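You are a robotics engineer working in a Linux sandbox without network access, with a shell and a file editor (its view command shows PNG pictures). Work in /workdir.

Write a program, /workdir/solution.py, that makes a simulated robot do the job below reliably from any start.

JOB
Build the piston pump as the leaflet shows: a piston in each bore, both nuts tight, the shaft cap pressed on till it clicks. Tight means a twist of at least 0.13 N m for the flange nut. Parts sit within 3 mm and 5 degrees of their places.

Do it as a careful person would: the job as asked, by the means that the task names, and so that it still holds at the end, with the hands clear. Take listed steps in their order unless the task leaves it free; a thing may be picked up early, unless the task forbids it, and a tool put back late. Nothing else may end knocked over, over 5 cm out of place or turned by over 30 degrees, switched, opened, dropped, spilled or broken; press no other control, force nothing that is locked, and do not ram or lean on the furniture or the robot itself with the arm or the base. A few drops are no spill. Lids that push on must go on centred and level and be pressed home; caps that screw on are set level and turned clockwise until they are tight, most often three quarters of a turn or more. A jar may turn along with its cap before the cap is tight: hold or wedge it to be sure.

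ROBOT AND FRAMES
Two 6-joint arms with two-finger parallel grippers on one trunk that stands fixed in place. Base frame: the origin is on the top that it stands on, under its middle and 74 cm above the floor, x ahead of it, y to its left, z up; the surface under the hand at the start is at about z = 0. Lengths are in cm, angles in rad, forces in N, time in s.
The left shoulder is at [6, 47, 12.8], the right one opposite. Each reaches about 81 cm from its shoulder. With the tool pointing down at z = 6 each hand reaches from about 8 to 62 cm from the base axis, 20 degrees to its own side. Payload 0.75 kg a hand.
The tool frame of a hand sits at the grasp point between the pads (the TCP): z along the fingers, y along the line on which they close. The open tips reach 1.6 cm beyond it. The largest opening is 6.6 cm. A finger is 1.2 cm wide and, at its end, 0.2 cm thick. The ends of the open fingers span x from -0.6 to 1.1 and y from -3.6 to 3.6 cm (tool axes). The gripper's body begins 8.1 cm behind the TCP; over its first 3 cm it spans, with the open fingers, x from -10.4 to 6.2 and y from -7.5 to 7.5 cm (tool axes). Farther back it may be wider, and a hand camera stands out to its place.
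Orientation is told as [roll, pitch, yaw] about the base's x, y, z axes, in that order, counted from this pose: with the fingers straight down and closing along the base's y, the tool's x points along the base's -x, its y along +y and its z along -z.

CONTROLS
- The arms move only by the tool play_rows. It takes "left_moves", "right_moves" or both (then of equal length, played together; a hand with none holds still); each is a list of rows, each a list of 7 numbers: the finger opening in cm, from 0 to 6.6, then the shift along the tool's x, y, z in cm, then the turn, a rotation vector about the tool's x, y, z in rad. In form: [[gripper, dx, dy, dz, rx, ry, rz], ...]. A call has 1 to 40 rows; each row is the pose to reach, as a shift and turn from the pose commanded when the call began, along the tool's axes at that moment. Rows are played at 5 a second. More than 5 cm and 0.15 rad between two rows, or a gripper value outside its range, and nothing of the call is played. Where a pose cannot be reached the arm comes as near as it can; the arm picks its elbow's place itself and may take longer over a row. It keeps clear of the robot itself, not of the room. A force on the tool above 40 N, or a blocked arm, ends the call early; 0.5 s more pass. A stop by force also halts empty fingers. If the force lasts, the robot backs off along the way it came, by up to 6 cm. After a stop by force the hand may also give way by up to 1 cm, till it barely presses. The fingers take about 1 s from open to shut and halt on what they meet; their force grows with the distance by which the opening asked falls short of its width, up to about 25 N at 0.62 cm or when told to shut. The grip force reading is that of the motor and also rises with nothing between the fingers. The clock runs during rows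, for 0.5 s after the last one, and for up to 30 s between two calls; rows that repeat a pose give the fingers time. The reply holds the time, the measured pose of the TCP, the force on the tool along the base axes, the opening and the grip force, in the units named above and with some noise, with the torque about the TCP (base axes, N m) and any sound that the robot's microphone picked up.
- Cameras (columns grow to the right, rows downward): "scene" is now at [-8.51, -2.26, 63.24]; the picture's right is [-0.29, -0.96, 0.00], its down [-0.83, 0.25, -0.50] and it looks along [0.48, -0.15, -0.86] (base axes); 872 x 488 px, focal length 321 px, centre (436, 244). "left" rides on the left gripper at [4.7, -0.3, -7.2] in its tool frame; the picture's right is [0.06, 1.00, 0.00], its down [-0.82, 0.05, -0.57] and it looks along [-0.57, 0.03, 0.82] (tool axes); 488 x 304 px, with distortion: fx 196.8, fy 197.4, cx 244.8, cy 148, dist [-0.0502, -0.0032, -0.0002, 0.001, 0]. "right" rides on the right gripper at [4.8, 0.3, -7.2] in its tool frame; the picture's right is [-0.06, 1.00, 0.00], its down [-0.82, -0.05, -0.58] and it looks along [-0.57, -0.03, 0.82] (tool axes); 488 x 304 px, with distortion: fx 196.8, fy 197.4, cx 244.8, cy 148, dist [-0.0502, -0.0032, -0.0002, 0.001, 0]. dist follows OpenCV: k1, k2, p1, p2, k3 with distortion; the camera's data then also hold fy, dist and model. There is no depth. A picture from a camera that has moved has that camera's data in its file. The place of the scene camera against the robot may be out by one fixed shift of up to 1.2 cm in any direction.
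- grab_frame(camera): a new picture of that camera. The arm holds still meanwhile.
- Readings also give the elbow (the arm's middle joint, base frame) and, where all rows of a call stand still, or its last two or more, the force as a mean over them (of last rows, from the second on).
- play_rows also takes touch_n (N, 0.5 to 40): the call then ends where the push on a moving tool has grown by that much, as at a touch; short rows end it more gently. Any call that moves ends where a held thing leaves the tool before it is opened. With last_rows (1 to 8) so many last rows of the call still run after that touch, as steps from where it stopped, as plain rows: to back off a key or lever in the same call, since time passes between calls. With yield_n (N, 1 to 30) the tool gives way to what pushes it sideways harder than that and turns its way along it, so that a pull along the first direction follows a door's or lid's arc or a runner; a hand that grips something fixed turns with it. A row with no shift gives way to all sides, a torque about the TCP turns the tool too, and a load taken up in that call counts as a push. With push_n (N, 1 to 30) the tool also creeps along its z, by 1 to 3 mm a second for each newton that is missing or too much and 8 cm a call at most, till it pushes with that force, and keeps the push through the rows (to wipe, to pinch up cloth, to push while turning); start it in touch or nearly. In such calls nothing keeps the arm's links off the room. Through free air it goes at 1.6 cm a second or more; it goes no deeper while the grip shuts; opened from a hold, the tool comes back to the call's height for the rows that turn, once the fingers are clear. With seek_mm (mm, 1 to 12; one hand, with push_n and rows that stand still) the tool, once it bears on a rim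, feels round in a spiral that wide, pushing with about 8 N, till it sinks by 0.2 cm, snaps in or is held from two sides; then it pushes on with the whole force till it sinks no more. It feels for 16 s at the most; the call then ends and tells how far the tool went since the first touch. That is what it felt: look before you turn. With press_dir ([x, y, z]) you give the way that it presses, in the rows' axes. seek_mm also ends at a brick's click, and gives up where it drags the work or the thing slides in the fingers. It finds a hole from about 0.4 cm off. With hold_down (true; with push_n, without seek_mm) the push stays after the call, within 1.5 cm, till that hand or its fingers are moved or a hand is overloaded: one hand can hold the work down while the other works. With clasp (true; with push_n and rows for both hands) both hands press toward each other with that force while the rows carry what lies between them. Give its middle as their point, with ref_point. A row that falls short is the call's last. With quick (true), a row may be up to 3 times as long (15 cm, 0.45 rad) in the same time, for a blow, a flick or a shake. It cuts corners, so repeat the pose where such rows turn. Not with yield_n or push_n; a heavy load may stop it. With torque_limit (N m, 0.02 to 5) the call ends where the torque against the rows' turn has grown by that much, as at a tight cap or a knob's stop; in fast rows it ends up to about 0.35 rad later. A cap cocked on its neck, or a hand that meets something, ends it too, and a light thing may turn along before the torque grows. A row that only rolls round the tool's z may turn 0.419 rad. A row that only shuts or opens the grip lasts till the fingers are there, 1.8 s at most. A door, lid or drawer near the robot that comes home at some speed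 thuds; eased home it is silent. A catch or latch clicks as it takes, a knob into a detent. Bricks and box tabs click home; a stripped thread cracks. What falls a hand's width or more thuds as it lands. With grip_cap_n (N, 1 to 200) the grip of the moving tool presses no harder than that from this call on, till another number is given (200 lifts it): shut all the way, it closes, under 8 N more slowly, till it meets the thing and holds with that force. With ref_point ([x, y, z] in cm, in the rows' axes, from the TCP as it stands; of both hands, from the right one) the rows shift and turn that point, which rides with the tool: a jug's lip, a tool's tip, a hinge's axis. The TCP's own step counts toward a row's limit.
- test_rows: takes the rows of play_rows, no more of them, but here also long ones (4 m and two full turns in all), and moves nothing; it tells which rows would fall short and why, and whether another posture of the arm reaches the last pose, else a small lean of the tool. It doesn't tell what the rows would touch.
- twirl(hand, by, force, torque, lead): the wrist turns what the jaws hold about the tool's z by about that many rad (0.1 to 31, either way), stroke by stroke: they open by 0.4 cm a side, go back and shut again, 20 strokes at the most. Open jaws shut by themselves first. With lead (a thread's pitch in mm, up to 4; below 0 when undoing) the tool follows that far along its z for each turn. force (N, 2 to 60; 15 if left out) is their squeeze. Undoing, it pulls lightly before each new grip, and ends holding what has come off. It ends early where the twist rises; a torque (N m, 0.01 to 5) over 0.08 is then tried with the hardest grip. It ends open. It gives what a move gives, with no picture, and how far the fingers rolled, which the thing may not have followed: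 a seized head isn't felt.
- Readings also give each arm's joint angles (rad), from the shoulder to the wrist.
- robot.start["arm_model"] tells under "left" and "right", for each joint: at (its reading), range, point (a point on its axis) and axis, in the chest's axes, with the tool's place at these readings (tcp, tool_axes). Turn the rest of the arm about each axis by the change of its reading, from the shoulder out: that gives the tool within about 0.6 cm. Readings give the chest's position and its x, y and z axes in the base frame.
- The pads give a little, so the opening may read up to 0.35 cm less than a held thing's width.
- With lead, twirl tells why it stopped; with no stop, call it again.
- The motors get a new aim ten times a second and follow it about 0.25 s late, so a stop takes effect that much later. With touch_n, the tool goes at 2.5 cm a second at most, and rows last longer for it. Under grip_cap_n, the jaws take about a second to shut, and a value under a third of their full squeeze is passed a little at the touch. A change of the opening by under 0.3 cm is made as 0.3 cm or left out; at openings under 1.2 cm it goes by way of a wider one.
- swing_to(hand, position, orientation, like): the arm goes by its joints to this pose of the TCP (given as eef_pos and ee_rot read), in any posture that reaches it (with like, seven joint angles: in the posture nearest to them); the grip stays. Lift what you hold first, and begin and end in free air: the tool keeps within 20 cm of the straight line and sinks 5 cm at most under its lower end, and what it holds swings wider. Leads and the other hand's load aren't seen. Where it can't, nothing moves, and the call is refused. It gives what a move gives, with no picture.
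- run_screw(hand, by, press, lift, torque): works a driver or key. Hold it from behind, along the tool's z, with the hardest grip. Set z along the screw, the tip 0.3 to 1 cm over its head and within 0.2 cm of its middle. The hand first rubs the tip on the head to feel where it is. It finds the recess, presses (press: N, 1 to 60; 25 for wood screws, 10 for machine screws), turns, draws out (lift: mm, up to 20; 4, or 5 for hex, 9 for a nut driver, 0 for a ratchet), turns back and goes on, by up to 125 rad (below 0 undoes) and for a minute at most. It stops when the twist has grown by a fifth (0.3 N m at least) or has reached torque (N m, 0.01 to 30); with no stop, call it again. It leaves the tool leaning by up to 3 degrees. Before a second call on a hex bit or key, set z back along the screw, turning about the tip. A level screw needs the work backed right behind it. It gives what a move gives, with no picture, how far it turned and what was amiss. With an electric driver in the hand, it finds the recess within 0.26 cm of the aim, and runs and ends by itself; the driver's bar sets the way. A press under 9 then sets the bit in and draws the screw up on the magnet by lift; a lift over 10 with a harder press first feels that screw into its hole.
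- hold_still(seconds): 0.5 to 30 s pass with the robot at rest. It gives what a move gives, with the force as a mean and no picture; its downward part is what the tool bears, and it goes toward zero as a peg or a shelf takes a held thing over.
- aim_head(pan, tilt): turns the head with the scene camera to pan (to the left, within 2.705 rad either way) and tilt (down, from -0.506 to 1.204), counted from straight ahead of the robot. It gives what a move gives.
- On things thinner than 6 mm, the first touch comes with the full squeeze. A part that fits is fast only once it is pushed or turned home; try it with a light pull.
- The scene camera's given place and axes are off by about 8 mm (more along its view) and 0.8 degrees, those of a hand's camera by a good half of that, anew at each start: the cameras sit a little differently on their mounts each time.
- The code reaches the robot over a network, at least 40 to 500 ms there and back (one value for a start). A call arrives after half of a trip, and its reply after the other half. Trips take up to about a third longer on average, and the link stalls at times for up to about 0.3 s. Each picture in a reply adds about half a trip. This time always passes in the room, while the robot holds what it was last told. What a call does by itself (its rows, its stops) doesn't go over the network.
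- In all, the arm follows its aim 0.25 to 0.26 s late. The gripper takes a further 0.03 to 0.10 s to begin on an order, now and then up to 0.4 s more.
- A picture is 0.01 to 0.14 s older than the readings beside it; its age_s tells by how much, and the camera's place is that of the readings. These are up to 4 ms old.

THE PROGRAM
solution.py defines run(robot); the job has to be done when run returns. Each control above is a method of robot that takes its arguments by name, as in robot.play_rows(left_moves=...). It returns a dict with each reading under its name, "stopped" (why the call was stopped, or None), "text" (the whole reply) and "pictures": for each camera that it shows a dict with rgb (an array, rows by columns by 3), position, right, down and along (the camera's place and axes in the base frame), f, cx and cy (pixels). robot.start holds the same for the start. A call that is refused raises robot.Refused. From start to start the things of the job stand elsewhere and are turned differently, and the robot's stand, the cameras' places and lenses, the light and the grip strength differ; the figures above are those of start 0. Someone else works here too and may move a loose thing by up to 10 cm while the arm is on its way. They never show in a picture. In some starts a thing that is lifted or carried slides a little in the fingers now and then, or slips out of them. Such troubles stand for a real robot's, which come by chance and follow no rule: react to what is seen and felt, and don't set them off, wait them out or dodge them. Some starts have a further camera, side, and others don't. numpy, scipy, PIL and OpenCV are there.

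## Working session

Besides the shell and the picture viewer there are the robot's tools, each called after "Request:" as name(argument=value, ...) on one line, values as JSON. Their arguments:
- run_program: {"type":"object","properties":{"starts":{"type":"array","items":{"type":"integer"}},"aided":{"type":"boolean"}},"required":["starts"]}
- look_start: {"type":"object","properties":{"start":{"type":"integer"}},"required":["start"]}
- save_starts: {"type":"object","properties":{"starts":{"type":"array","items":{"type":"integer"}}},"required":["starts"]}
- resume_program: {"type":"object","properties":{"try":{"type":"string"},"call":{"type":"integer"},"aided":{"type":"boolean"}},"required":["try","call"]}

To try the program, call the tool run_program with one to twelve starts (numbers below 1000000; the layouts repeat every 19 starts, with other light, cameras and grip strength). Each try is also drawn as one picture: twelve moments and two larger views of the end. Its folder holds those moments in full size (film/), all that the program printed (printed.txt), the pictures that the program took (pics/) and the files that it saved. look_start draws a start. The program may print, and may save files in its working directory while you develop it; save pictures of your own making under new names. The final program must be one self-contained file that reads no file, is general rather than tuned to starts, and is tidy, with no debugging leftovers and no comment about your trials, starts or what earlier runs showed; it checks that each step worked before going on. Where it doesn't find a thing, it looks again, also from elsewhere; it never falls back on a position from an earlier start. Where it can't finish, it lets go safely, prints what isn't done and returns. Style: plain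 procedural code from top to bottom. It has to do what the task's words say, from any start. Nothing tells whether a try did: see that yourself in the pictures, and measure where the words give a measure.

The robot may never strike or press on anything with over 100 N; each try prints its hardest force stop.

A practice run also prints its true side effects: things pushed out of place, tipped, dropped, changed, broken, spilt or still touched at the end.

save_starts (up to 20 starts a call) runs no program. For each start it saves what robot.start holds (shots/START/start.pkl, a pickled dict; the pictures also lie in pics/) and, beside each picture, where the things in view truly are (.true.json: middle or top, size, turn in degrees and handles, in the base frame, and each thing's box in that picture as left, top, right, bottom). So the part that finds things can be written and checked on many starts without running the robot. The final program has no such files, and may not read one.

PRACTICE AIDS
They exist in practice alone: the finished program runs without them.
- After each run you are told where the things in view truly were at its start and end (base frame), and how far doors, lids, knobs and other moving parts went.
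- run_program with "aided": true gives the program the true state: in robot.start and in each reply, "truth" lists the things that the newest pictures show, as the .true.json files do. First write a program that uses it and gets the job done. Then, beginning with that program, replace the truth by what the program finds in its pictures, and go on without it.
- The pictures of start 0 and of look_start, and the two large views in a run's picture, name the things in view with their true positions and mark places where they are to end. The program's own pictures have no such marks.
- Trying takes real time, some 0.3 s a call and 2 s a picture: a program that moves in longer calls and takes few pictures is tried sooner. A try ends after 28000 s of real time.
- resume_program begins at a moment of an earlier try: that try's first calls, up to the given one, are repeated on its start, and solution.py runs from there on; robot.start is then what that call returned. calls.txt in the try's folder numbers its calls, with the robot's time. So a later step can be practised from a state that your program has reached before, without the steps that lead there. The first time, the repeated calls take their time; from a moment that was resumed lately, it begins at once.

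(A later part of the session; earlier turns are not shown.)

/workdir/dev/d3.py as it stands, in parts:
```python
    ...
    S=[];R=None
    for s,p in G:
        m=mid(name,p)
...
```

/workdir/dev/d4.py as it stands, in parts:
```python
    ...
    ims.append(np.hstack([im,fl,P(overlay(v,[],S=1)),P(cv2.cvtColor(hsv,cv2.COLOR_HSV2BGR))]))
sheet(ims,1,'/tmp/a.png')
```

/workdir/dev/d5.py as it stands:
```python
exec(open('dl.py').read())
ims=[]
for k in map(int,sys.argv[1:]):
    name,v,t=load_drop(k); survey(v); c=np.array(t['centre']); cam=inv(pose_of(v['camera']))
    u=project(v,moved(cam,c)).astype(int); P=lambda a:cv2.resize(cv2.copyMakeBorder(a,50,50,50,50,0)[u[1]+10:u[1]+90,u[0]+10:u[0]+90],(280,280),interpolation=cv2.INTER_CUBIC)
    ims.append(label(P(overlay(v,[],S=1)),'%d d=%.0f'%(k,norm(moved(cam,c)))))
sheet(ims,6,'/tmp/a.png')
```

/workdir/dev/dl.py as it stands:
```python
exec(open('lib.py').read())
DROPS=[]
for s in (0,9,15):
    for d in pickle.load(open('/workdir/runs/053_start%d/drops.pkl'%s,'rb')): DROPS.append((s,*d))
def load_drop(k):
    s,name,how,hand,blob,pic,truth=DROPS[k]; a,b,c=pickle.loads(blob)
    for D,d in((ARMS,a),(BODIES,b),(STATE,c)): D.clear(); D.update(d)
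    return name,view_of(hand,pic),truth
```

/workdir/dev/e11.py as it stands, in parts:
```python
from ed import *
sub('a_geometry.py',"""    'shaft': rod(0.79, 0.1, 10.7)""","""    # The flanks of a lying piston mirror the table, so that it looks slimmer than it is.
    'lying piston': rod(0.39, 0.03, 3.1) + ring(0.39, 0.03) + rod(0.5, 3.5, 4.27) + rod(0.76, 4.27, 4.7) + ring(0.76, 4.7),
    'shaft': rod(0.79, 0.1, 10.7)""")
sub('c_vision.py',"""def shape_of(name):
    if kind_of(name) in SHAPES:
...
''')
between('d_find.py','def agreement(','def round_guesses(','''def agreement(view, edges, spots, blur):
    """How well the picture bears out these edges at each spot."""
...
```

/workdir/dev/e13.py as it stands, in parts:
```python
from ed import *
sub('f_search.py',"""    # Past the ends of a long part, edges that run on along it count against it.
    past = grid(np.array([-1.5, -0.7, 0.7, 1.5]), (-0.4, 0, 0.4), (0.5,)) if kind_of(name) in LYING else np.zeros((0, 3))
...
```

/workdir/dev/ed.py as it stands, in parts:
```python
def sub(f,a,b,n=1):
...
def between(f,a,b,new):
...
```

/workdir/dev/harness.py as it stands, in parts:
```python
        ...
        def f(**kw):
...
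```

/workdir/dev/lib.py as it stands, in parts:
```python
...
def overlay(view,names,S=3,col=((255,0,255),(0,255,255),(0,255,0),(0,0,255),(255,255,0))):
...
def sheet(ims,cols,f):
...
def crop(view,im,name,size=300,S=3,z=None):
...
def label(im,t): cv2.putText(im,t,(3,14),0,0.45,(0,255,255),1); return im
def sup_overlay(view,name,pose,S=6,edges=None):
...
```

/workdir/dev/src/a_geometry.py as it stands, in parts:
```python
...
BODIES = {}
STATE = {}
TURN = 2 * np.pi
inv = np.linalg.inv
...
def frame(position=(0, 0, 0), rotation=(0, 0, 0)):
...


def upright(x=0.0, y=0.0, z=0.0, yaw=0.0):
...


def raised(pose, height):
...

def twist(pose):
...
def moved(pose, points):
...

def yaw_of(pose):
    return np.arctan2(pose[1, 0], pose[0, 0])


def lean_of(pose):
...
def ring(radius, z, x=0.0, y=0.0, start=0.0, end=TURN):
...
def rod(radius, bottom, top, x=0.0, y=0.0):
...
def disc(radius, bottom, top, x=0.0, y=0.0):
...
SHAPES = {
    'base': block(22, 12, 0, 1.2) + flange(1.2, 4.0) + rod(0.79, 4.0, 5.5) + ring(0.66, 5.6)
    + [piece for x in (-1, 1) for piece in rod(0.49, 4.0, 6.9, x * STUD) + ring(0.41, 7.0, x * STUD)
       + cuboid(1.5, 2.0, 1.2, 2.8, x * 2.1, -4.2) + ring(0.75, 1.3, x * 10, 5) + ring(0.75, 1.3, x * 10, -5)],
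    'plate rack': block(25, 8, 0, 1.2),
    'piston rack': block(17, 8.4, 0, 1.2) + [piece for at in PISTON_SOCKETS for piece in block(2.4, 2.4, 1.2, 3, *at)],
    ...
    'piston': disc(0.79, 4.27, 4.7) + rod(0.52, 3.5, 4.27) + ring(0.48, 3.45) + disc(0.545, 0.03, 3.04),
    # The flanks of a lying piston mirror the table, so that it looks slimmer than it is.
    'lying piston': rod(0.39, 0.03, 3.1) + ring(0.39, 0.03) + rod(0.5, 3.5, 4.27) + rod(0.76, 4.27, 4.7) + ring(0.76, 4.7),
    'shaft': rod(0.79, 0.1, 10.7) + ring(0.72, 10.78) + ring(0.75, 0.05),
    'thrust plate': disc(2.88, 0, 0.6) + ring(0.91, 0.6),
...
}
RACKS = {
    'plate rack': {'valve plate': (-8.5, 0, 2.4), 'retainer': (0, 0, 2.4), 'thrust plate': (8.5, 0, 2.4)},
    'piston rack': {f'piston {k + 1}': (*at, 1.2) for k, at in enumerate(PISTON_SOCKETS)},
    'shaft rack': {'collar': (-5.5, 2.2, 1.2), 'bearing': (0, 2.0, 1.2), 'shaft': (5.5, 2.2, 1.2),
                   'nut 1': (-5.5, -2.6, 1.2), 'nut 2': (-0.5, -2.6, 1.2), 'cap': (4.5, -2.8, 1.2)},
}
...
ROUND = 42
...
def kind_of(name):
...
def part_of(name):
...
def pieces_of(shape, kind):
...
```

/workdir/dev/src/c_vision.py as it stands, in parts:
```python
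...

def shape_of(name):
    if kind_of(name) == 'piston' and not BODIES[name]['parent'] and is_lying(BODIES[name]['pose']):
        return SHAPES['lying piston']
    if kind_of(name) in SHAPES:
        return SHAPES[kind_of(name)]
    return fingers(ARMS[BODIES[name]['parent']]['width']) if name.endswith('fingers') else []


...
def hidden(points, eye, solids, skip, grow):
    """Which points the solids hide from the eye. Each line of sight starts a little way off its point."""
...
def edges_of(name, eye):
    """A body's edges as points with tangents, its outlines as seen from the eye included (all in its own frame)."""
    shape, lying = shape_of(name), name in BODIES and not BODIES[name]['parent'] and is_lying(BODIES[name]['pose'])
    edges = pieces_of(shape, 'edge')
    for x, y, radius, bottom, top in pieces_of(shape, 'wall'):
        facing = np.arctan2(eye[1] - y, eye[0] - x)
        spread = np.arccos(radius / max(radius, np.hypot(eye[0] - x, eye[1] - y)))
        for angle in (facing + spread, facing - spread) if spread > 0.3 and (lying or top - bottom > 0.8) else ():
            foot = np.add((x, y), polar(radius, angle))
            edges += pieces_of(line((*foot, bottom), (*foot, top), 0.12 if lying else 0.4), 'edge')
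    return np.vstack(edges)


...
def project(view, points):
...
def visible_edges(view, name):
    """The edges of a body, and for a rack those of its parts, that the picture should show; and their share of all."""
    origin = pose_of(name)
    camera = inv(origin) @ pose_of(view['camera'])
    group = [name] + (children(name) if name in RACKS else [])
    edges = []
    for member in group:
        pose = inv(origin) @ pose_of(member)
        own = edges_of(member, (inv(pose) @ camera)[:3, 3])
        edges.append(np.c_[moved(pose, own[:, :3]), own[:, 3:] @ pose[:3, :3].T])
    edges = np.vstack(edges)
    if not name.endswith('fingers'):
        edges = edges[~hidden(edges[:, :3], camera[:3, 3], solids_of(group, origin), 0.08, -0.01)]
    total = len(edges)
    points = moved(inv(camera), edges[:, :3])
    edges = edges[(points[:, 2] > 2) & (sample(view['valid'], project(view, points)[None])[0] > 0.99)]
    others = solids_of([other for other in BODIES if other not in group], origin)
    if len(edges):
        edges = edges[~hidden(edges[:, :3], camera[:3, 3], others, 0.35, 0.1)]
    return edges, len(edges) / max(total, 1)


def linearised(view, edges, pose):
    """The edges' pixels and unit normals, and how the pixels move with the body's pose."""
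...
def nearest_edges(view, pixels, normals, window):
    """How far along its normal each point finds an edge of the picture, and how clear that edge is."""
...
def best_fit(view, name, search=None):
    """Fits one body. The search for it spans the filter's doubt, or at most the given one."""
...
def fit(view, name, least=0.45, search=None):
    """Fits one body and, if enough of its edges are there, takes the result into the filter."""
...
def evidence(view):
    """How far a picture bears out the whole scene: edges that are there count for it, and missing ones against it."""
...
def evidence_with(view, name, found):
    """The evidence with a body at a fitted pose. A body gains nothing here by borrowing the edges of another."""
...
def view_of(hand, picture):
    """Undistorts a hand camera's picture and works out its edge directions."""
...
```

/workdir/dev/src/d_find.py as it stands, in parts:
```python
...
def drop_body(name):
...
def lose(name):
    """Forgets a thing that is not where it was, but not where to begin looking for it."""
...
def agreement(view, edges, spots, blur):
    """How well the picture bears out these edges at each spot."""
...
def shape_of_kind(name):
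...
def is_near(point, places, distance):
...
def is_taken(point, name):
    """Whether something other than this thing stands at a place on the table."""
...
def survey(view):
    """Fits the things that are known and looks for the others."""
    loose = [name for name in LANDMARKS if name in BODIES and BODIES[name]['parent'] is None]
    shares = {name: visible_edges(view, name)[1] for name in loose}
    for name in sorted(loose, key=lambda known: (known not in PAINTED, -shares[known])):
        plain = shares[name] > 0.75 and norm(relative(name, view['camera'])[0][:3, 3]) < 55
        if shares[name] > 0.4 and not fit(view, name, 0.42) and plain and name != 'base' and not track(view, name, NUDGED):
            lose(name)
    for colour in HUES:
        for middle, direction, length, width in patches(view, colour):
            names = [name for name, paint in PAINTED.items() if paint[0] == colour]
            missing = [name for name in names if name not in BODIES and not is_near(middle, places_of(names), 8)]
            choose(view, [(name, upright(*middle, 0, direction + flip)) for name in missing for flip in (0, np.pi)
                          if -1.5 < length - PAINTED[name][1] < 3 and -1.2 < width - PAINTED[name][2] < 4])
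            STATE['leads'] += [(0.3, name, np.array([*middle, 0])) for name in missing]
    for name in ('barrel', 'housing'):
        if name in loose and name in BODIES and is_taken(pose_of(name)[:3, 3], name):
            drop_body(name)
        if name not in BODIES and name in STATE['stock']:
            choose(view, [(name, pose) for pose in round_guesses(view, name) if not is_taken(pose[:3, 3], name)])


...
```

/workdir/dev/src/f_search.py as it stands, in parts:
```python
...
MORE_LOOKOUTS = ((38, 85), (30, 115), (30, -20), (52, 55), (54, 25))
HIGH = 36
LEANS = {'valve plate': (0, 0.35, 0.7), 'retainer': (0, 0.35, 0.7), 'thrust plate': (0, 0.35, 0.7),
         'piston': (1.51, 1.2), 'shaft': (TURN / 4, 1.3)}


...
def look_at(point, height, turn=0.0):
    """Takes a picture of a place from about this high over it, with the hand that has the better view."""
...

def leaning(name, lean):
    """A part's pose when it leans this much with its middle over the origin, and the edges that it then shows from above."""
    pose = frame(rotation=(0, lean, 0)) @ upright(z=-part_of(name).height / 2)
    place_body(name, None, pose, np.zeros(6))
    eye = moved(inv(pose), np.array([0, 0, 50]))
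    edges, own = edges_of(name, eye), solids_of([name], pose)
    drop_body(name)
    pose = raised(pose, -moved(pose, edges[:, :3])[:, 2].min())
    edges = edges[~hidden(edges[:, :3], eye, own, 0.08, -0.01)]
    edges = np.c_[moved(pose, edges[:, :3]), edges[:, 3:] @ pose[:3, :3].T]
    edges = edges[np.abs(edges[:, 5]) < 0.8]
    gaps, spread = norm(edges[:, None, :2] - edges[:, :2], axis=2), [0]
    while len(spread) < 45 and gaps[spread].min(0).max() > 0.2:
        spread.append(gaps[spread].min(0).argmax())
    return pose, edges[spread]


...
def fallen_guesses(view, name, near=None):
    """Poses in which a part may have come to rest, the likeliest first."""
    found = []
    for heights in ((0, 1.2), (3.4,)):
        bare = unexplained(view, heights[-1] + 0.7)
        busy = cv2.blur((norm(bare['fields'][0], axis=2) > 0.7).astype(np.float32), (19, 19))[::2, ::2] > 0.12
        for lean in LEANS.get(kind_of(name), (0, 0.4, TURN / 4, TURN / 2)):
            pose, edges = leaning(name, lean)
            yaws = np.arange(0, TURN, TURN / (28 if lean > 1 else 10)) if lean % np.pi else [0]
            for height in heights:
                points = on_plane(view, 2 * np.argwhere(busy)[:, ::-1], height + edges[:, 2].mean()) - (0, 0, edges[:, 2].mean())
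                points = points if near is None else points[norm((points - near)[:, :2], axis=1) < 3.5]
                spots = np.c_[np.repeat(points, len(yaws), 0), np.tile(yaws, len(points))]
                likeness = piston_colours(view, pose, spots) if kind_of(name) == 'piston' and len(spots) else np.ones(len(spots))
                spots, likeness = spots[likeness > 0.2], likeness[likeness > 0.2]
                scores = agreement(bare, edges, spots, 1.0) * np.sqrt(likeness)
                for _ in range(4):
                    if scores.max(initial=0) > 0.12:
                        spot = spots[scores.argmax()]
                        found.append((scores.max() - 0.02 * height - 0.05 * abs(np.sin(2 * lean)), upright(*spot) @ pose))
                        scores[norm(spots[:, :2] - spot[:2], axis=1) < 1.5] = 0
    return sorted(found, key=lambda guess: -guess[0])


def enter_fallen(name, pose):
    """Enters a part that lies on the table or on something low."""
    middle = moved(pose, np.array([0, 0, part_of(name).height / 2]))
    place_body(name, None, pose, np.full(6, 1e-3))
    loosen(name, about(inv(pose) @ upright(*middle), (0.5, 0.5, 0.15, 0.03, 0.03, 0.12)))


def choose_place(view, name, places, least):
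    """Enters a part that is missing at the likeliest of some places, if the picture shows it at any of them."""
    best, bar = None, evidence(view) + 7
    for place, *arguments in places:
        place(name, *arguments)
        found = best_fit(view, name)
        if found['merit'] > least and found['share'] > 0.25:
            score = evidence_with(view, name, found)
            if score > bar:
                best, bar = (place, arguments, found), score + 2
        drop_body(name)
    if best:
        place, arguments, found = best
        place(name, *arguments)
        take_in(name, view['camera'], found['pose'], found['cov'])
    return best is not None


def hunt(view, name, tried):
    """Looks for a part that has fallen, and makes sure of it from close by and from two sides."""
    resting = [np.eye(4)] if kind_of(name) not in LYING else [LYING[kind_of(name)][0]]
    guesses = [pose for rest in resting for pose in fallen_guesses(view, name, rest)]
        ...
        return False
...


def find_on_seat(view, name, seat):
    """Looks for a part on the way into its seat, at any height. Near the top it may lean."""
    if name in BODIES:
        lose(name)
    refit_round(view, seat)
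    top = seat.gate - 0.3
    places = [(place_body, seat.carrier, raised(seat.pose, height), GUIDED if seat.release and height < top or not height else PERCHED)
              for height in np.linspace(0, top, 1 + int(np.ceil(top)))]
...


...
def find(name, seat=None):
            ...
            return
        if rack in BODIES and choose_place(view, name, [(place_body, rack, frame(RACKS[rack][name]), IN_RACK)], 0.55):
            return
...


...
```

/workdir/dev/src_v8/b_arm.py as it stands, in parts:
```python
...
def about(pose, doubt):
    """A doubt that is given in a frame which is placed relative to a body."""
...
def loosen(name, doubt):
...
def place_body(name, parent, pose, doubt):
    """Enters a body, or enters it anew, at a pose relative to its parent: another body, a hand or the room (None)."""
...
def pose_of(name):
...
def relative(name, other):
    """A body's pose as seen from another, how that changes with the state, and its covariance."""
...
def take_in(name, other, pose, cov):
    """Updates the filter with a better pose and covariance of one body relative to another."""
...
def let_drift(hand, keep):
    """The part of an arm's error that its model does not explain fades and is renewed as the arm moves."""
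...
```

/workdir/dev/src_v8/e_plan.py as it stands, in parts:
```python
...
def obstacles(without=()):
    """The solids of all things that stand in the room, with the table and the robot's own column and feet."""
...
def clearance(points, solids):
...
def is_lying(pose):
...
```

```bash
cd /workdir/dev; cat > e14.py <<'E'
from ed import *
between('f_search.py','def enter_fallen(','def choose_place(','''def middle_of(name, pose):
    return moved(pose, np.array([0, 0, part_of(name).height / 2]))


def enter_fallen(name, pose, doubt):
    place_body(name, None, pose, np.full(6, 1e-3))
    loosen(name, about(inv(pose) @ frame(middle_of(name, pose)), doubt))
    loosen(name, (0, 0, 0, 0, 0, 0.1))


''')
between('f_search.py','def hunt(','def find_on_seat(','''def find_fallen(view, name, point):
    """Enters a part that lies near a point in a close picture: flat on what is under it, or else leaning anyhow."""
    edges = np.vstack(pieces_of(shape_of_kind(name), 'edge'))
    edges, guesses, flat, askew = edges[edges[:, 2] > 0], fallen_guesses(view, name, point), [], []
    for score, pose in guesses[:10]:
        spun = [pose @ upright(yaw=spin) for spin in np.arange(0, TURN / part_of(name).symmetry, 0.08)]
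        pose = max(spun, key=lambda turned: agreement(view, carried(turned, edges), np.zeros((1, 4)), 1.0)[0])
        under = middle_of(name, pose)[None] * (1, 1, 0) + (0, 0, moved(pose, edges[:, :3])[:, 2].min())
        if score > 0.6 * guesses[0][0]:
            askew.append((enter_fallen, pose, LEANING))
            if abs(np.sin(2 * lean_of(pose))) < 0.2 and -0.3 < clearance(under - (0, 0, 0), obstacles()) < 0.3:
                flat.append((enter_fallen, pose, FLAT))
    return choose_place(view, name, flat + askew, 0.42)


def hunt(view, name, tried):
    """Looks for a part that has fallen. It counts as found when two close pictures from different sides agree."""
    for score, pose in fallen_guesses(view, name)[:20]:
        point = middle_of(name, pose)
        if score > 0.25 and not is_near(point, tried, 3):
            tried.append(point)
            for turn in (0, 0.9, -0.9):
                view = look_at(point, 8, turn)
                survey(view)
                if name in BODIES and fit(view, name, 0.42):
                    return True
                if name in BODIES:
                    drop_body(name)
                if not find_fallen(view, name, point):
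                    break
    if name in BODIES:
        drop_body(name)
    return False


''')
sub('f_search.py','HIGH = 36\n','''HIGH = 36
FLAT = (0.3, 0.3, 0.05, 0.015, 0.015, 0.1)
LEANING = (0.4, 0.4, 0.8, 0.15, 0.15, 0.1)
''')
sub('a_geometry.py','def yaw_of(','''def carried(pose, edges):
    return np.c_[moved(pose, edges[:, :3]), edges[:, 3:] @ pose[:3, :3].T]


def yaw_of(''')
sub('f_search.py',"""    edges = edges[~hidden(edges[:, :3], eye, own, 0.08, -0.01)]
    edges = np.c_[moved(pose, edges[:, :3]), edges[:, 3:] @ pose[:3, :3].T]
""","""    edges = carried(pose, edges[~hidden(edges[:, :3], eye, own, 0.08, -0.01)])
""")
sub('c_vision.py',"""        own = edges_of(member, (inv(pose) @ camera)[:3, 3])
        edges.append(np.c_[moved(pose, own[:, :3]), own[:, 3:] @ pose[:3, :3].T])
""","""        edges.append(carried(pose, edges_of(member, (inv(pose) @ camera)[:3, 3])))
""")
sub('f_search.py',"""        under = middle_of(name, pose)[None] * (1, 1, 0) + (0, 0, moved(pose, edges[:, :3])[:, 2].min())
""","""        under = middle_of(name, pose)[None] * (1, 1, 0) + (0, 0, height)
""")
sub('f_search.py',"under - (0, 0, 0)","under")
sub('f_search.py',"for score, pose in guesses[:10]:","for score, pose, height in guesses[:10]:")
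sub('f_search.py',"for score, pose in fallen_guesses(view, name)[:20]:","for score, pose, _ in fallen_guesses(view, name)[:20]:")
sub('f_search.py',"upright(*spot) @ pose))","upright(*spot) @ pose, height))")
E
PYTHONPATH=. python3 e14.py; sed -i 's/for s,p in G/for s,p,_ in G/' d3.py
cat > d6.py <<'E'
exec(open('dl.py').read())
ims=[]; rng=np.random.default_rng(1)
for k,d in enumerate(DROPS):
    if d[2]!='near' or DROPS[k-1][2]!='far': continue
    if len(sys.argv)>1 and k not in map(int,sys.argv[1:]): continue
    name,v,t=load_drop(k); t0=time.time(); survey(v); c=np.array(t['centre']); STATE['stock'].discard(name)
    if name in BODIES: drop_body(name)
    ok=find_fallen(v,name,c+(*rng.normal(0,0.5,2),0)); s='%d %s z %.1f tilt %d %.1fs '%(k,name,c[2],t['tilt'],time.time()-t0)
    def rep(): p=pose_of(name); return '%s lean %.0f'%((middle_of(name,p)-c).round(1),np.degrees(lean_of(p)))
    if ok:
        s+=rep()+' m %.2f'%best_fit(v,name)['merit']; ims.append(label(crop(v,overlay(v,[name]),name,280),str(k)))
        e=DROPS[k+1]; v=view_of(e[3],e[5]); let_drift(e[3],0.2); survey(v)
        if name in BODIES:
            m=best_fit(v,name)['merit']; ok=fit(v,name,0.42); s+=' | %s %.2f '%(ok,m)+rep(); ims.append(crop(v,overlay(v,[name]),name,280))
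        else: ims.append(0*ims[-1]); s+=' LOST'
    else: s+='NOT FOUND'
    print(s)
sheet(ims,8,'/tmp/a.png')
E
python3 d6.py
```

```text
2 valve plate z 1.5 tilt 0 2.4s [-0.6  0.  -0. ] lean 0 m 0.50 | True 0.52 [-0.6  0.  -0. ] lean 0
6 collar z 1.9 tilt 0 3.7s [-0.5 -0.3 -0. ] lean 1 m 0.77 | True 0.78 [-0.5 -0.2 -0. ] lean 1
10 piston 1 z 0.7 tilt 87 2.6s [-0.7 -0.3 -0.1] lean 86 m 0.58 | True 0.70 [-0.7 -0.3 -0.1] lean 87
14 piston 4 z 0.7 tilt 87 2.5s NOT FOUND
18 piston 6 z 0.7 tilt 87 2.4s [-0.8 -0.6 -1.3] lean 75 m 0.57 | False 0.35 [-0.8 -0.6 -1.3] lean 75
22 bearing z 1.8 tilt 0 3.6s [-0.6 -0.3 -0. ] lean 0 m 0.88 | True 0.86 [-0.7 -0.3 -0.1] lean 1
26 nut 1 z 1.0 tilt 102 3.0s [-0.6 -0.6  0.4] lean 92 m 0.63 | True 0.72 [-0.6 -0.7  0.1] lean 92
34 piston 2 z 1.9 tilt 86 1.6s NOT FOUND
38 shaft z 0.8 tilt 90 4.3s [-0.5 -1.2  0.5] lean 75 m 0.53 | False 0.21 [-0.5 -1.2  0.5] lean 75
42 housing z 4.9 tilt 0 3.5s [-0.5 -0.3  0. ] lean 0 m 0.81 | True 0.79 [-0.5 -0.2  0. ] lean 1
46 barrel z 2.5 tilt 0 3.3s [ 0.  -0.2 -0. ] lean 0 m 0.70 | True 0.62 [ 0.  -0.2 -0. ] lean 0
50 collar z 1.9 tilt 0 2.5s [-0.1 -0.2  0. ] lean 1 m 0.63 | True 0.63 [-0.2 -0.3  0. ] lean 1
54 piston 1 z 0.7 tilt 87 2.0s [ 0.2 -0.2 -0.7] lean 77 m 0.63 | True 0.49 [-0.2 -0.4 -0.8] lean 79
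58 piston 4 z 0.7 tilt 87 1.5s [-0.1 -0.5  0.1] lean 90 m 0.55 | True 0.55 [-0.2 -0.6  0. ] lean 88
62 piston 6 z 3.6 tilt 87 1.1s [-0.1  0.2  0.9] lean 77 m 0.61 | True 0.55 [-0.   0.2  0.5] lean 79
80 valve plate z 2.7 tilt 0 2.4s [-0.2  0.3  0. ] lean 1 m 0.89 | True 0.88 [-0.3  0.3 -0. ] lean 1
84 barrel z 2.5 tilt 0 3.6s [-0. -0.  0.] lean 0 m 0.76 | True 0.75 [-0.  0.  0.] lean 0
88 collar z 1.3 tilt 29 2.4s [-0.   0.  -0.4] lean 30 m 0.67 | True 0.68 [-0.   0.1 -0.2] lean 30
92 piston 1 z 0.7 tilt 87 1.7s [ 0.1 -0.2 -0.4] lean 83 m 0.50 | True 0.49 [-0.1 -0.5 -0.7] lean 78
96 piston 4 z 0.7 tilt 87 1.6s [-0.1  0.2 -0.1] lean 87 m 0.55 | True 0.62 [-0.1  0.1 -0.1] lean 87
100 piston 6 z 0.7 tilt 87 1.8s [0.1 0.3 0.1] lean 79 m 0.62 | True 0.48 [ 0.2 -0.2 -0.3] lean 74
104 bearing z 0.6 tilt 0 2.7s [-0.1 -0.1 -0.1] lean 0 m 0.91 | True 0.92 [-0.1 -0.  -0.1] lean 0
108 nut 1 z 0.7 tilt 0 2.3s [ 0.   0.  -0.2] lean 1 m 0.82 | True 0.83 [-0.   0.  -0.1] lean 1
112 nut 2 z 1.9 tilt 0 2.4s [ 0.1 -0.  -0.2] lean 0 m 0.88 | True 0.78 [-0.  -0.  -0.2] lean 1
116 piston 2 z 1.2 tilt 71 1.5s [ 0.2 -0.4 -0. ] lean 74 m 0.66 | True 0.65 [ 0.2 -0.4  0. ] lean 74
120 shaft z 6.6 tilt 0 2.0s [ 3.6  1.4 -5.7] lean 60 m 0.51 | False 0.15 [ 3.6  1.3 -5.7] lean 60
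124 housing z 5.6 tilt 12 3.3s [-0.2 -0.3  0. ] lean 12 m 0.82 LOST
```

```bash
cd /workdir/dev; cat > d7.py <<'E'
exec(open('dl.py').read())
ims=[]; rng=np.random.default_rng(1)
R=[]
def choose_place(view,name,places,least):
    ev=evidence(view); best={}
    for place,pose,doubt in places:
        place(name,pose,doubt); f=best_fit(view,name)
        if 'pose' in f:
            g=evidence_with(view,name,f)-ev; p=pose_of(view['camera'])@f['pose']
            if g>best.get(doubt,(0,))[0]: best[doubt]=g,f['merit'],f['count'],np.degrees(lean_of(p)),middle_of(name,p)[2],crop(view,sup_overlay(view,name,f['pose'],4),name,280,4)
        drop_body(name)
    for d in (FLAT,LEANING):
        print('  g %.0f m %.2f n %d lean %.0f z %.1f'%best[d][:5] if d in best else '  -',end=' |'); ims.append(label(best[d][5],str(k)) if d in best else np.zeros((280,280,3),np.uint8))
    print()
for k in map(int,sys.argv[1:]):
    name,v,t=load_drop(k); survey(v); c=np.array(t['centre']); STATE['stock'].discard(name)
    if name in BODIES: drop_body(name)
    print(k,name,c[2],t['tilt'],end=''); find_fallen(v,name,c)
sheet(ims,6,'/tmp/a.png')
E
python3 d7.py 14 18 54 92 100 62 116 38 26 88 124 35
```

```text
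14 piston 4 0.7 87  - |  g 3 m 0.63 n 98 lean 86 z 0.7 |
18 piston 6 0.7 87  g 8 m 0.47 n 109 lean 86 z 0.6 |  g 30 m 0.58 n 98 lean 73 z -0.5 |
54 piston 1 0.7 87  g 27 m 0.56 n 110 lean 85 z 0.5 |  g 37 m 0.64 n 110 lean 77 z 0.0 |
92 piston 1 0.7 87  g 5 m 0.52 n 110 lean 86 z 0.5 |  g 9 m 0.60 n 107 lean 70 z 0.5 |
100 piston 6 0.7 87  g 29 m 0.56 n 110 lean 87 z 0.6 |  g 31 m 0.60 n 97 lean 77 z 0.9 |
62 piston 6 3.6 87  - |  g 36 m 0.64 n 104 lean 70 z 4.3 |
116 piston 2 1.2 71  g 22 m 0.56 n 108 lean 85 z 0.6 |  g 37 m 0.66 n 108 lean 74 z 1.2 |
38 shaft 0.8 90  g 9 m 0.38 n 75 lean 91 z 0.8 |  g 22 m 0.51 n 94 lean 71 z 1.8 |
26 nut 1 1.0 102  g 5 m 0.49 n 31 lean 179 z 0.7 |  g 14 m 0.48 n 81 lean 106 z 0.6 |
88 collar 1.3 29  g 19 m 0.63 n 47 lean 178 z 0.6 |  g 34 m 0.65 n 96 lean 30 z 0.9 |
124 housing 5.6 12  g 38 m 0.41 n 291 lean 2 z 5.0 |  g 185 m 0.76 n 310 lean 12 z 5.7 |
35 piston 2 1.9 86  g 20 m 0.54 n 84 lean 87 z 1.8 |  g 10 m 0.57 n 68 lean 86 z -0.1 |
```

View /tmp/a.png

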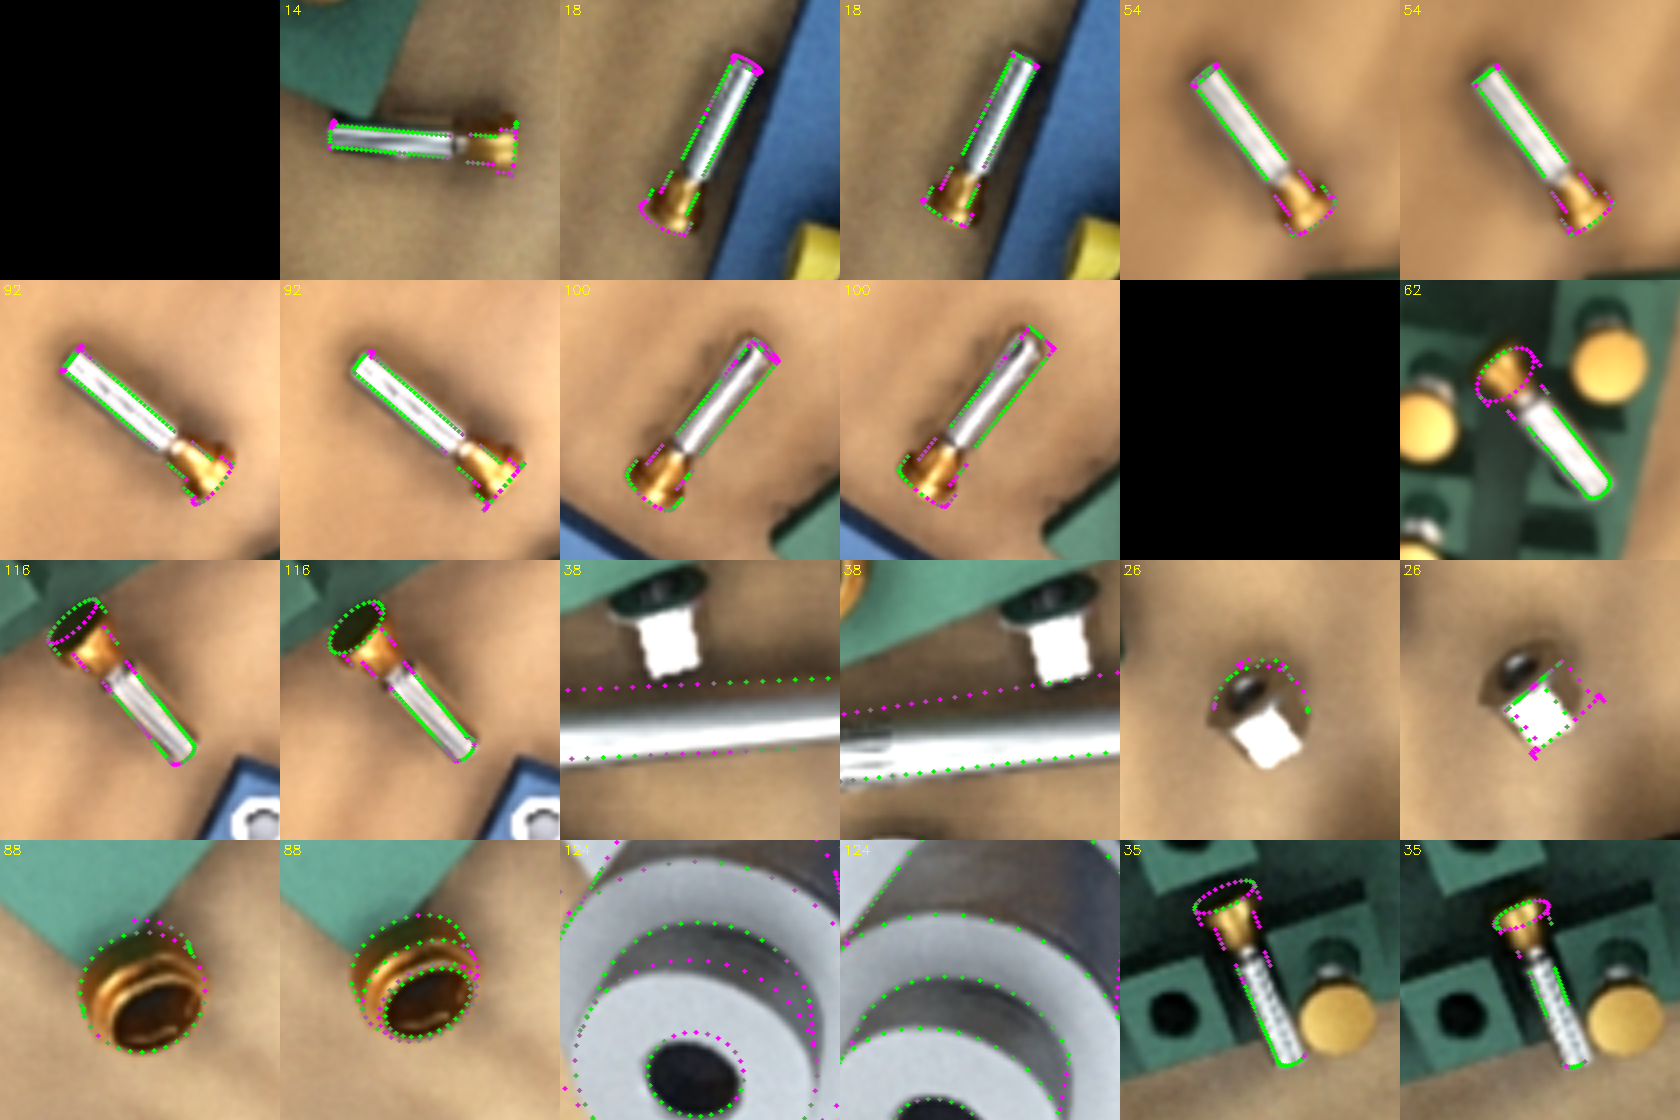

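```bash
cd /workdir/dev; cat > d8.py <<'E'
exec(open('dl.py').read())
for k in (92,14):
    name,v,t=load_drop(k); survey(v); c=np.array(t['centre']); STATE['stock'].discard(name)
    def per():
        out={}
        for n,body in BODIES.items():
            if kind_of(n) in SHAPES and n!='leaflet' and body['parent'] not in RACKS:
                e=visible_edges(v,n)[0]
                if len(e):
                    p,nm,_=linearised(v,e,inv(pose_of(v['camera']))@pose_of(n)); o,cl=nearest_edges(v,p,nm,1.5); out[n]=len(e),round(float(np.sum(cl*np.exp(-(o/0.9)**2)-0.3)))
        return out
    print(per()); s,p,h=fallen_guesses(v,name,c)[0]; enter_fallen(name,p,FLAT); print(per(),s,h); f=best_fit(v,name); print(f['merit']); take_in(name,v['camera'],f['pose'],f['cov']); print(per())
    print([ (round(s,2),h,round(lean_of(p),2)) for s,p,h in (drop_body(name),fallen_guesses(v,name,c))[1][:10]])
E
python3 d8.py
```

```text
{'piston rack': (603, 189), 'plate rack': (3, 2), 'base': (282, 92), 'housing': (132, 63)}
{'piston rack': (603, 189), 'plate rack': (3, 2), 'base': (282, 92), 'housing': (132, 63), 'piston 1': (110, 0)} 0.5358976040407636 0
0.5551976376528143
{'piston rack': (603, 189), 'plate rack': (3, 1), 'base': (282, 93), 'housing': (132, 64), 'piston 1': (109, 29)}
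[(np.float64(0.54), 0, np.float64(1.51)), (np.float64(0.45), 0, np.float64(1.2)), (np.float64(0.44), 1.2, np.float64(1.51)), (np.float64(0.41), 1.2, np.float64(1.2)), (np.float64(0.29), 0, np.float64(1.51)), (np.float64(0.28), 3.4, np.float64(1.51)), (np.float64(0.24), 1.2, np.float64(1.51)), (np.float64(0.22), 0, np.float64(1.2)), (np.float64(0.2), 3.4, np.float64(1.2)), (np.float64(0.14), 0, np.float64(1.51))]
{'base': (162, 72), 'plate rack': (9, 1), 'piston rack': (173, 69), 'housing': (175, 83), 'shaft rack': (416, 56), 'barrel': (301, 72)}
{'base': (162, 72), 'plate rack': (9, 1), 'piston rack': (173, 69), 'housing': (175, 83), 'shaft rack': (416, 56), 'barrel': (301, 72), 'piston 4': (86, -1)} 0.3385650555973357 0
0.5525335529009509
{'base': (162, 71), 'plate rack': (9, 1), 'piston rack': (173, 69), 'housing': (175, 83), 'shaft rack': (416, 55), 'barrel': (301, 72), 'piston 4': (92, -1)}
[(np.float64(0.34), 0, np.float64(1.51)), (np.float64(0.32), 0, np.float64(1.2)), (np.float64(0.31), 1.2, np.float64(1.51)), (np.float64(0.28), 1.2, np.float64(1.2)), (np.float64(0.19), 0, np.float64(1.51)), (np.float64(0.16), 3.4, np.float64(1.51)), (np.float64(0.16), 1.2, np.float64(1.51)), (np.float64(0.16), 3.4, np.float64(1.2)), (np.float64(0.14), 0, np.float64(1.2)), (np.float64(0.05), 3.4, np.float64(1.51))]
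```

```bash
cd /workdir/dev; cat > d8.py <<'E'
exec(open('dl.py').read())
ims=[]
for k in (92,14):
    name,v,t=load_drop(k); survey(v); c=np.array(t['centre']); STATE['stock'].discard(name)
    s,p,h=fallen_guesses(v,name,c)[0]; enter_fallen(name,p,FLAT); p0=relative(name,v['camera'])[0]; f=best_fit(v,name); print(f['merit'],twist(inv(p0)@f['pose']))
    ims.append(crop(v,sup_overlay(v,name,p0,8),name,500,8));ims.append(crop(v,sup_overlay(v,name,f['pose'],8),name,500,8))
    take_in(name,v['camera'],f['pose'],f['cov']);  ims.append(crop(v,sup_overlay(v,name,relative(name,v['camera'])[0],8),name,500,8))
sheet(ims,3,'/tmp/a.png')
E
python3 d8.py
```

```text
0.5551976376528143 [ 0.068 -0.211  0.069 -0.091  0.003  0.018]
0.5525335529009509 [-0.014 -0.23  -0.188 -0.058 -0.001 -0.683]
```

View /tmp/a.png

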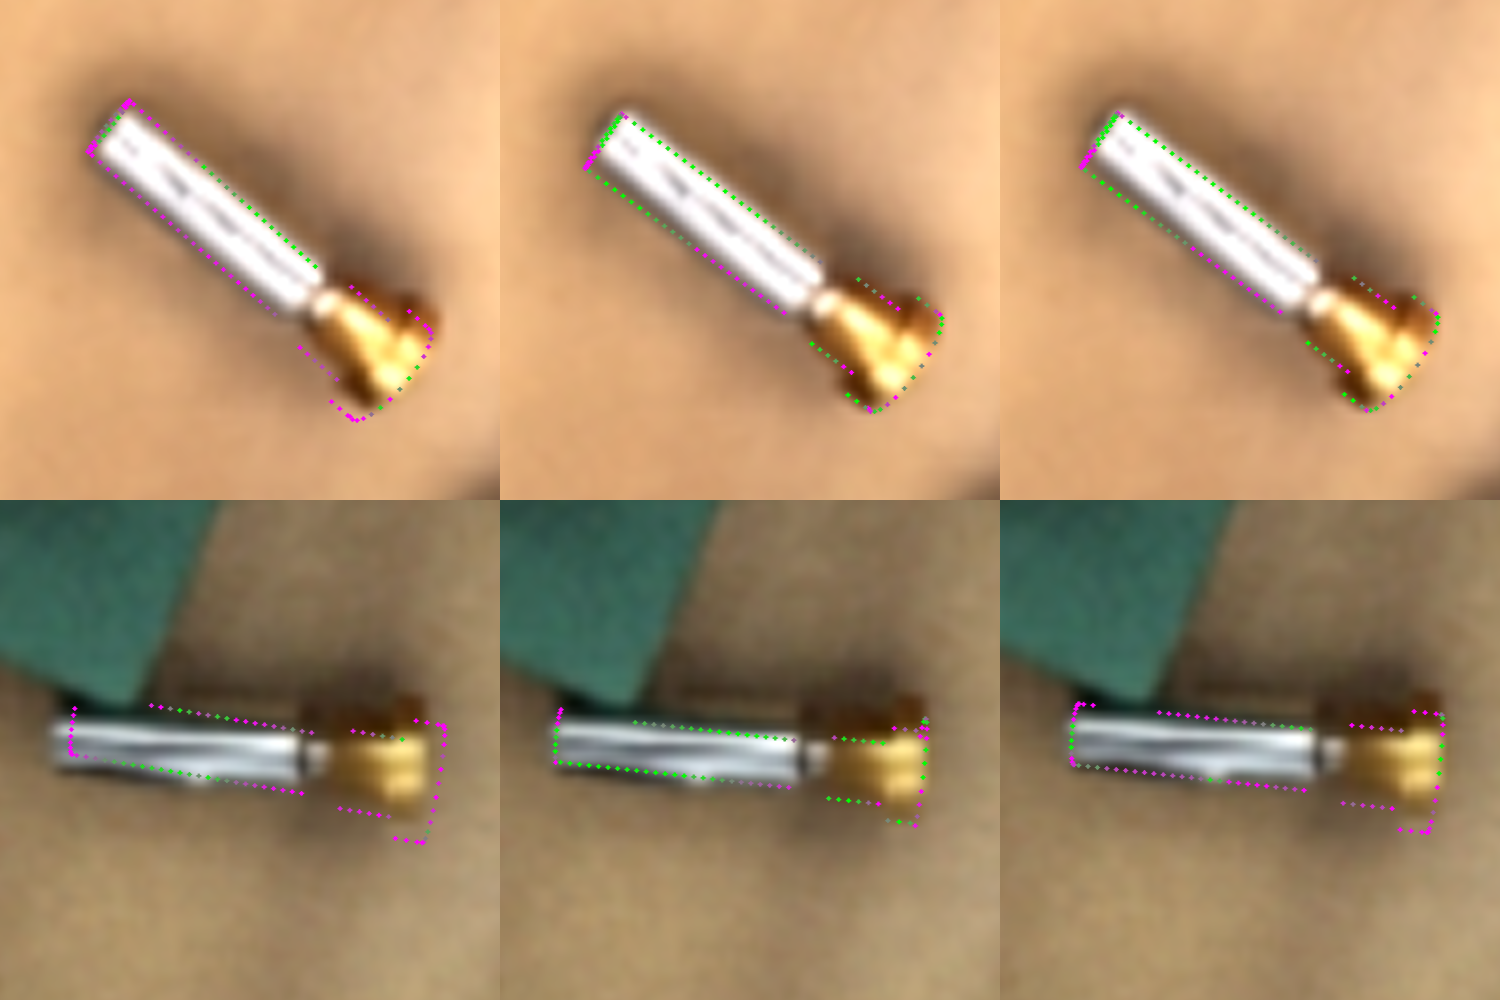

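```bash
cd /workdir/dev; cat > e15.py <<'E'
from ed import *
sub('a_geometry.py',"""    # The flanks of a lying piston mirror the table, so that it looks slimmer than it is.
    'lying piston': rod(0.39, 0.03, 3.1) + ring(0.39, 0.03) + rod(0.5, 3.5, 4.27) + rod(0.76, 4.27, 4.7) + ring(0.76, 4.7),
""","")
sub('a_geometry.py',"""RACKS = {
""","""# The flanks of lying steel mirror the table, so that it looks slimmer than it is.
SLIM = {'piston': rod(0.33, 0.03, 3.1) + ring(0.33, 0.03) + rod(0.5, 3.5, 4.27) + rod(0.76, 4.27, 4.7) + ring(0.76, 4.7),
        'shaft': disc(0.47, 0.1, 10.7)}
RACKS = {
""")
sub('c_vision.py',"""def shape_of(name):
    if kind_of(name) == 'piston' and not BODIES[name]['parent'] and is_lying(BODIES[name]['pose']):
        return SHAPES['lying piston']
""","""def has_toppled(name):
    return not BODIES[name]['parent'] and is_lying(BODIES[name]['pose'])


def shape_of(name):
    if kind_of(name) in SLIM and has_toppled(name):
        return SLIM[kind_of(name)]
""")
sub('c_vision.py',"shape, lying = shape_of(name), name in BODIES and not BODIES[name]['parent'] and is_lying(BODIES[name]['pose'])","shape, lying = shape_of(name), has_toppled(name)")
sub('f_search.py',"    loosen(name, (0, 0, 0, 0, 0, 0.1))\n","    loosen(name, (0, 0, 0, 0, 0, 0.1 * (part_of(name).symmetry < ROUND)))\n")
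sub('f_search.py',"""    pose = raised(pose, -moved(pose, edges[:, :3])[:, 2].min())
""","""    pose = raised(pose, -moved(pose, corners_of(name))[:, 2].min())
""")
sub('f_search.py',"def leaning(",'''def corners_of(name):
    return np.vstack(pieces_of(shape_of_kind(name), 'edge'))[:, :3]


def leaning(''')
between('f_search.py','def choose_place(','def find_fallen(','''def choose_place(view, name, places, least):
    """Enters a part that is missing at the likeliest of some places, if the picture shows it at any of them.
    Each place is a function that enters the part, with its arguments and a weight."""
    best, bar, before = None, 7, evidence(view)
    for weight, place, *arguments in places:
        place(name, *arguments)
        found = best_fit(view, name)
        if found['merit'] > least and found['share'] > 0.25:
            score = weight * (evidence_with(view, name, found) - before)
            corners = moved(pose_of(view['camera']) @ found['pose'], corners_of(name))
            if score > bar and (BODIES[name]['parent'] or clearance(corners, obstacles([name])) > -0.35):
                best, bar = (place, arguments, found), score + 2
        drop_body(name)
    if best:
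        place, arguments, found = best
        place(name, *arguments)
        take_in(name, view['camera'], found['pose'], found['cov'])
    return best is not None


''')
sub('f_search.py',"askew.append((enter_fallen,","askew.append((0.7, enter_fallen,")
sub('f_search.py',"flat.append((enter_fallen,","flat.append((1, enter_fallen,")
sub('f_search.py',"places = [(place_body, seat.carrier","places = [(1, place_body, seat.carrier")
sub('f_search.py',"[(place_body, rack,","[(1, place_body, rack,")
sub('f_search.py',"""                if name in BODIES and fit(view, name, 0.42):
                    return True
                if name in BODIES:
                    drop_body(name)
""","""                if name in BODIES and fit(view, name, 0.42):
                    return True
                lose(name)
""")
sub('f_search.py',"""    if name in BODIES:
        drop_body(name)
    return False
""","""    lose(name)
    return False
""")
sub('d_find.py',"""        if name in loose and name in BODIES and is_taken(pose_of(name)[:3, 3], name):""","""        if name in loose and name in BODIES and name in STATE['stock'] and is_taken(pose_of(name)[:3, 3], name):""")
E
PYTHONPATH=. python3 e15.py; python3 d6.py;  python3 d5.py 38 39; cat > d9.py <<'E'
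exec(open('dl.py').read())
ims=[]
for k in (38,39):
    name,v,t=load_drop(k); c=np.array(t['centre']); u=(project(v,moved(inv(pose_of(v['camera'])),c))*4).astype(int)
    ims.append(overlay(v,[],4)[max(0,u[1]-250):max(0,u[1]-250)+500,u[0]-330:u[0]+330])
sheet(ims,2,'/tmp/a.png')
E
python3 d9.py
```

```text
2 valve plate z 1.5 tilt 0 3.1s [-0.6  0.  -0. ] lean 0 m 0.50 | True 0.52 [-0.6  0.  -0. ] lean 0
6 collar z 1.9 tilt 0 4.1s [-0.5 -0.3 -0. ] lean 1 m 0.77 | True 0.77 [-0.6 -0.5  0. ] lean 1
10 piston 1 z 0.7 tilt 87 2.9s [-0.7 -0.3 -0. ] lean 86 m 0.61 | True 0.57 [-0.7 -0.2 -0. ] lean 86
14 piston 4 z 0.7 tilt 87 3.1s [-0.7 -0.4 -0. ] lean 87 m 0.50 | True 0.53 [-1.2 -1.  -0. ] lean 86
18 piston 6 z 0.7 tilt 87 2.8s [-0.7 -0.3 -0. ] lean 86 m 0.48 | True 0.57 [-0.1 -0.6  0. ] lean 87
22 bearing z 1.8 tilt 0 5.1s [-0.6 -0.3 -0.1] lean 1 m 0.89 | True 0.87 [-0.7 -0.3 -0.1] lean 0
26 nut 1 z 1.0 tilt 102 4.0s [-0.6 -0.7  0.4] lean 93 m 0.63 | True 0.72 [-0.7 -0.6  0.1] lean 92
34 piston 2 z 1.9 tilt 86 1.7s NOT FOUND
38 shaft z 0.8 tilt 90 4.4s [-0.6 -0.2  0.1] lean 90 m 0.54 | True 0.65 [-0.6 -0.5  0.1] lean 89
42 housing z 4.9 tilt 0 4.0s [-0.5 -0.3  0. ] lean 0 m 0.81 | True 0.79 [-0.5 -0.2 -0. ] lean 1
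46 barrel z 2.5 tilt 0 3.8s [ 0.  -0.2 -0. ] lean 0 m 0.70 | True 0.61 [ 0.  -0.2 -0. ] lean 0
50 collar z 1.9 tilt 0 3.1s [-0.1 -0.2  0. ] lean 0 m 0.63 | True 0.64 [ 0.  -0.1  0. ] lean 0
54 piston 1 z 0.7 tilt 87 2.5s [ 0.2  0.  -0. ] lean 86 m 0.67 | True 0.59 [-0.   0.1 -0. ] lean 87
58 piston 4 z 0.7 tilt 87 1.6s [ 0.  -0.1 -0. ] lean 86 m 0.53 | True 0.56 [-0.3 -0.3  0. ] lean 87
62 piston 6 z 3.6 tilt 87 1.1s [0.2 0.2 1.5] lean 67 m 0.64 | True 0.48 [ 0.3 -0.3  0.9] lean 70
80 valve plate z 2.7 tilt 0 2.3s [-0.2  0.3  0. ] lean 1 m 0.89 | True 0.88 [-0.3  0.3 -0. ] lean 1
84 barrel z 2.5 tilt 0 4.8s [-0. -0.  0.] lean 0 m 0.75 | True 0.75 [-0.  0.  0.] lean 0
88 collar z 1.3 tilt 29 2.9s [ 0.1 -0.  -0.6] lean 2 m 0.47 | True 0.47 [ 0.1  0.  -0.5] lean 3
92 piston 1 z 0.7 tilt 87 2.7s [ 0.1 -0.  -0.1] lean 86 m 0.63 | True 0.53 [ 0.2 -0.2 -0.1] lean 87
96 piston 4 z 0.7 tilt 87 1.7s [-0.1  0.1 -0.1] lean 86 m 0.59 | True 0.59 [-0.1  0.1 -0.1] lean 87
100 piston 6 z 0.7 tilt 87 1.7s [ 0.1 -0.   0. ] lean 86 m 0.59 | True 0.54 [ 0.1 -0.2  0. ] lean 87
104 bearing z 0.6 tilt 0 2.6s [-0.1 -0.1 -0.1] lean 0 m 0.92 | True 0.92 [-0.1 -0.1 -0.1] lean 0
108 nut 1 z 0.7 tilt 0 2.2s [ 0.   0.  -0.2] lean 1 m 0.83 | True 0.83 [-0.   0.  -0.1] lean 1
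112 nut 2 z 1.9 tilt 0 2.5s [ 0.1 -0.  -0.2] lean 0 m 0.88 | True 0.77 [ 0.  -0.  -0.2] lean 1
116 piston 2 z 1.2 tilt 71 1.9s [-0.  -0.   0.2] lean 74 m 0.78 | True 0.66 [-0.1 -0.1  0.2] lean 74
120 shaft z 6.6 tilt 0 2.1s NOT FOUND
124 housing z 5.6 tilt 12 3.5s [-0.2 -0.3  0. ] lean 12 m 0.82 | True 0.78 [-0.2 -0.4  0.1] lean 12
```

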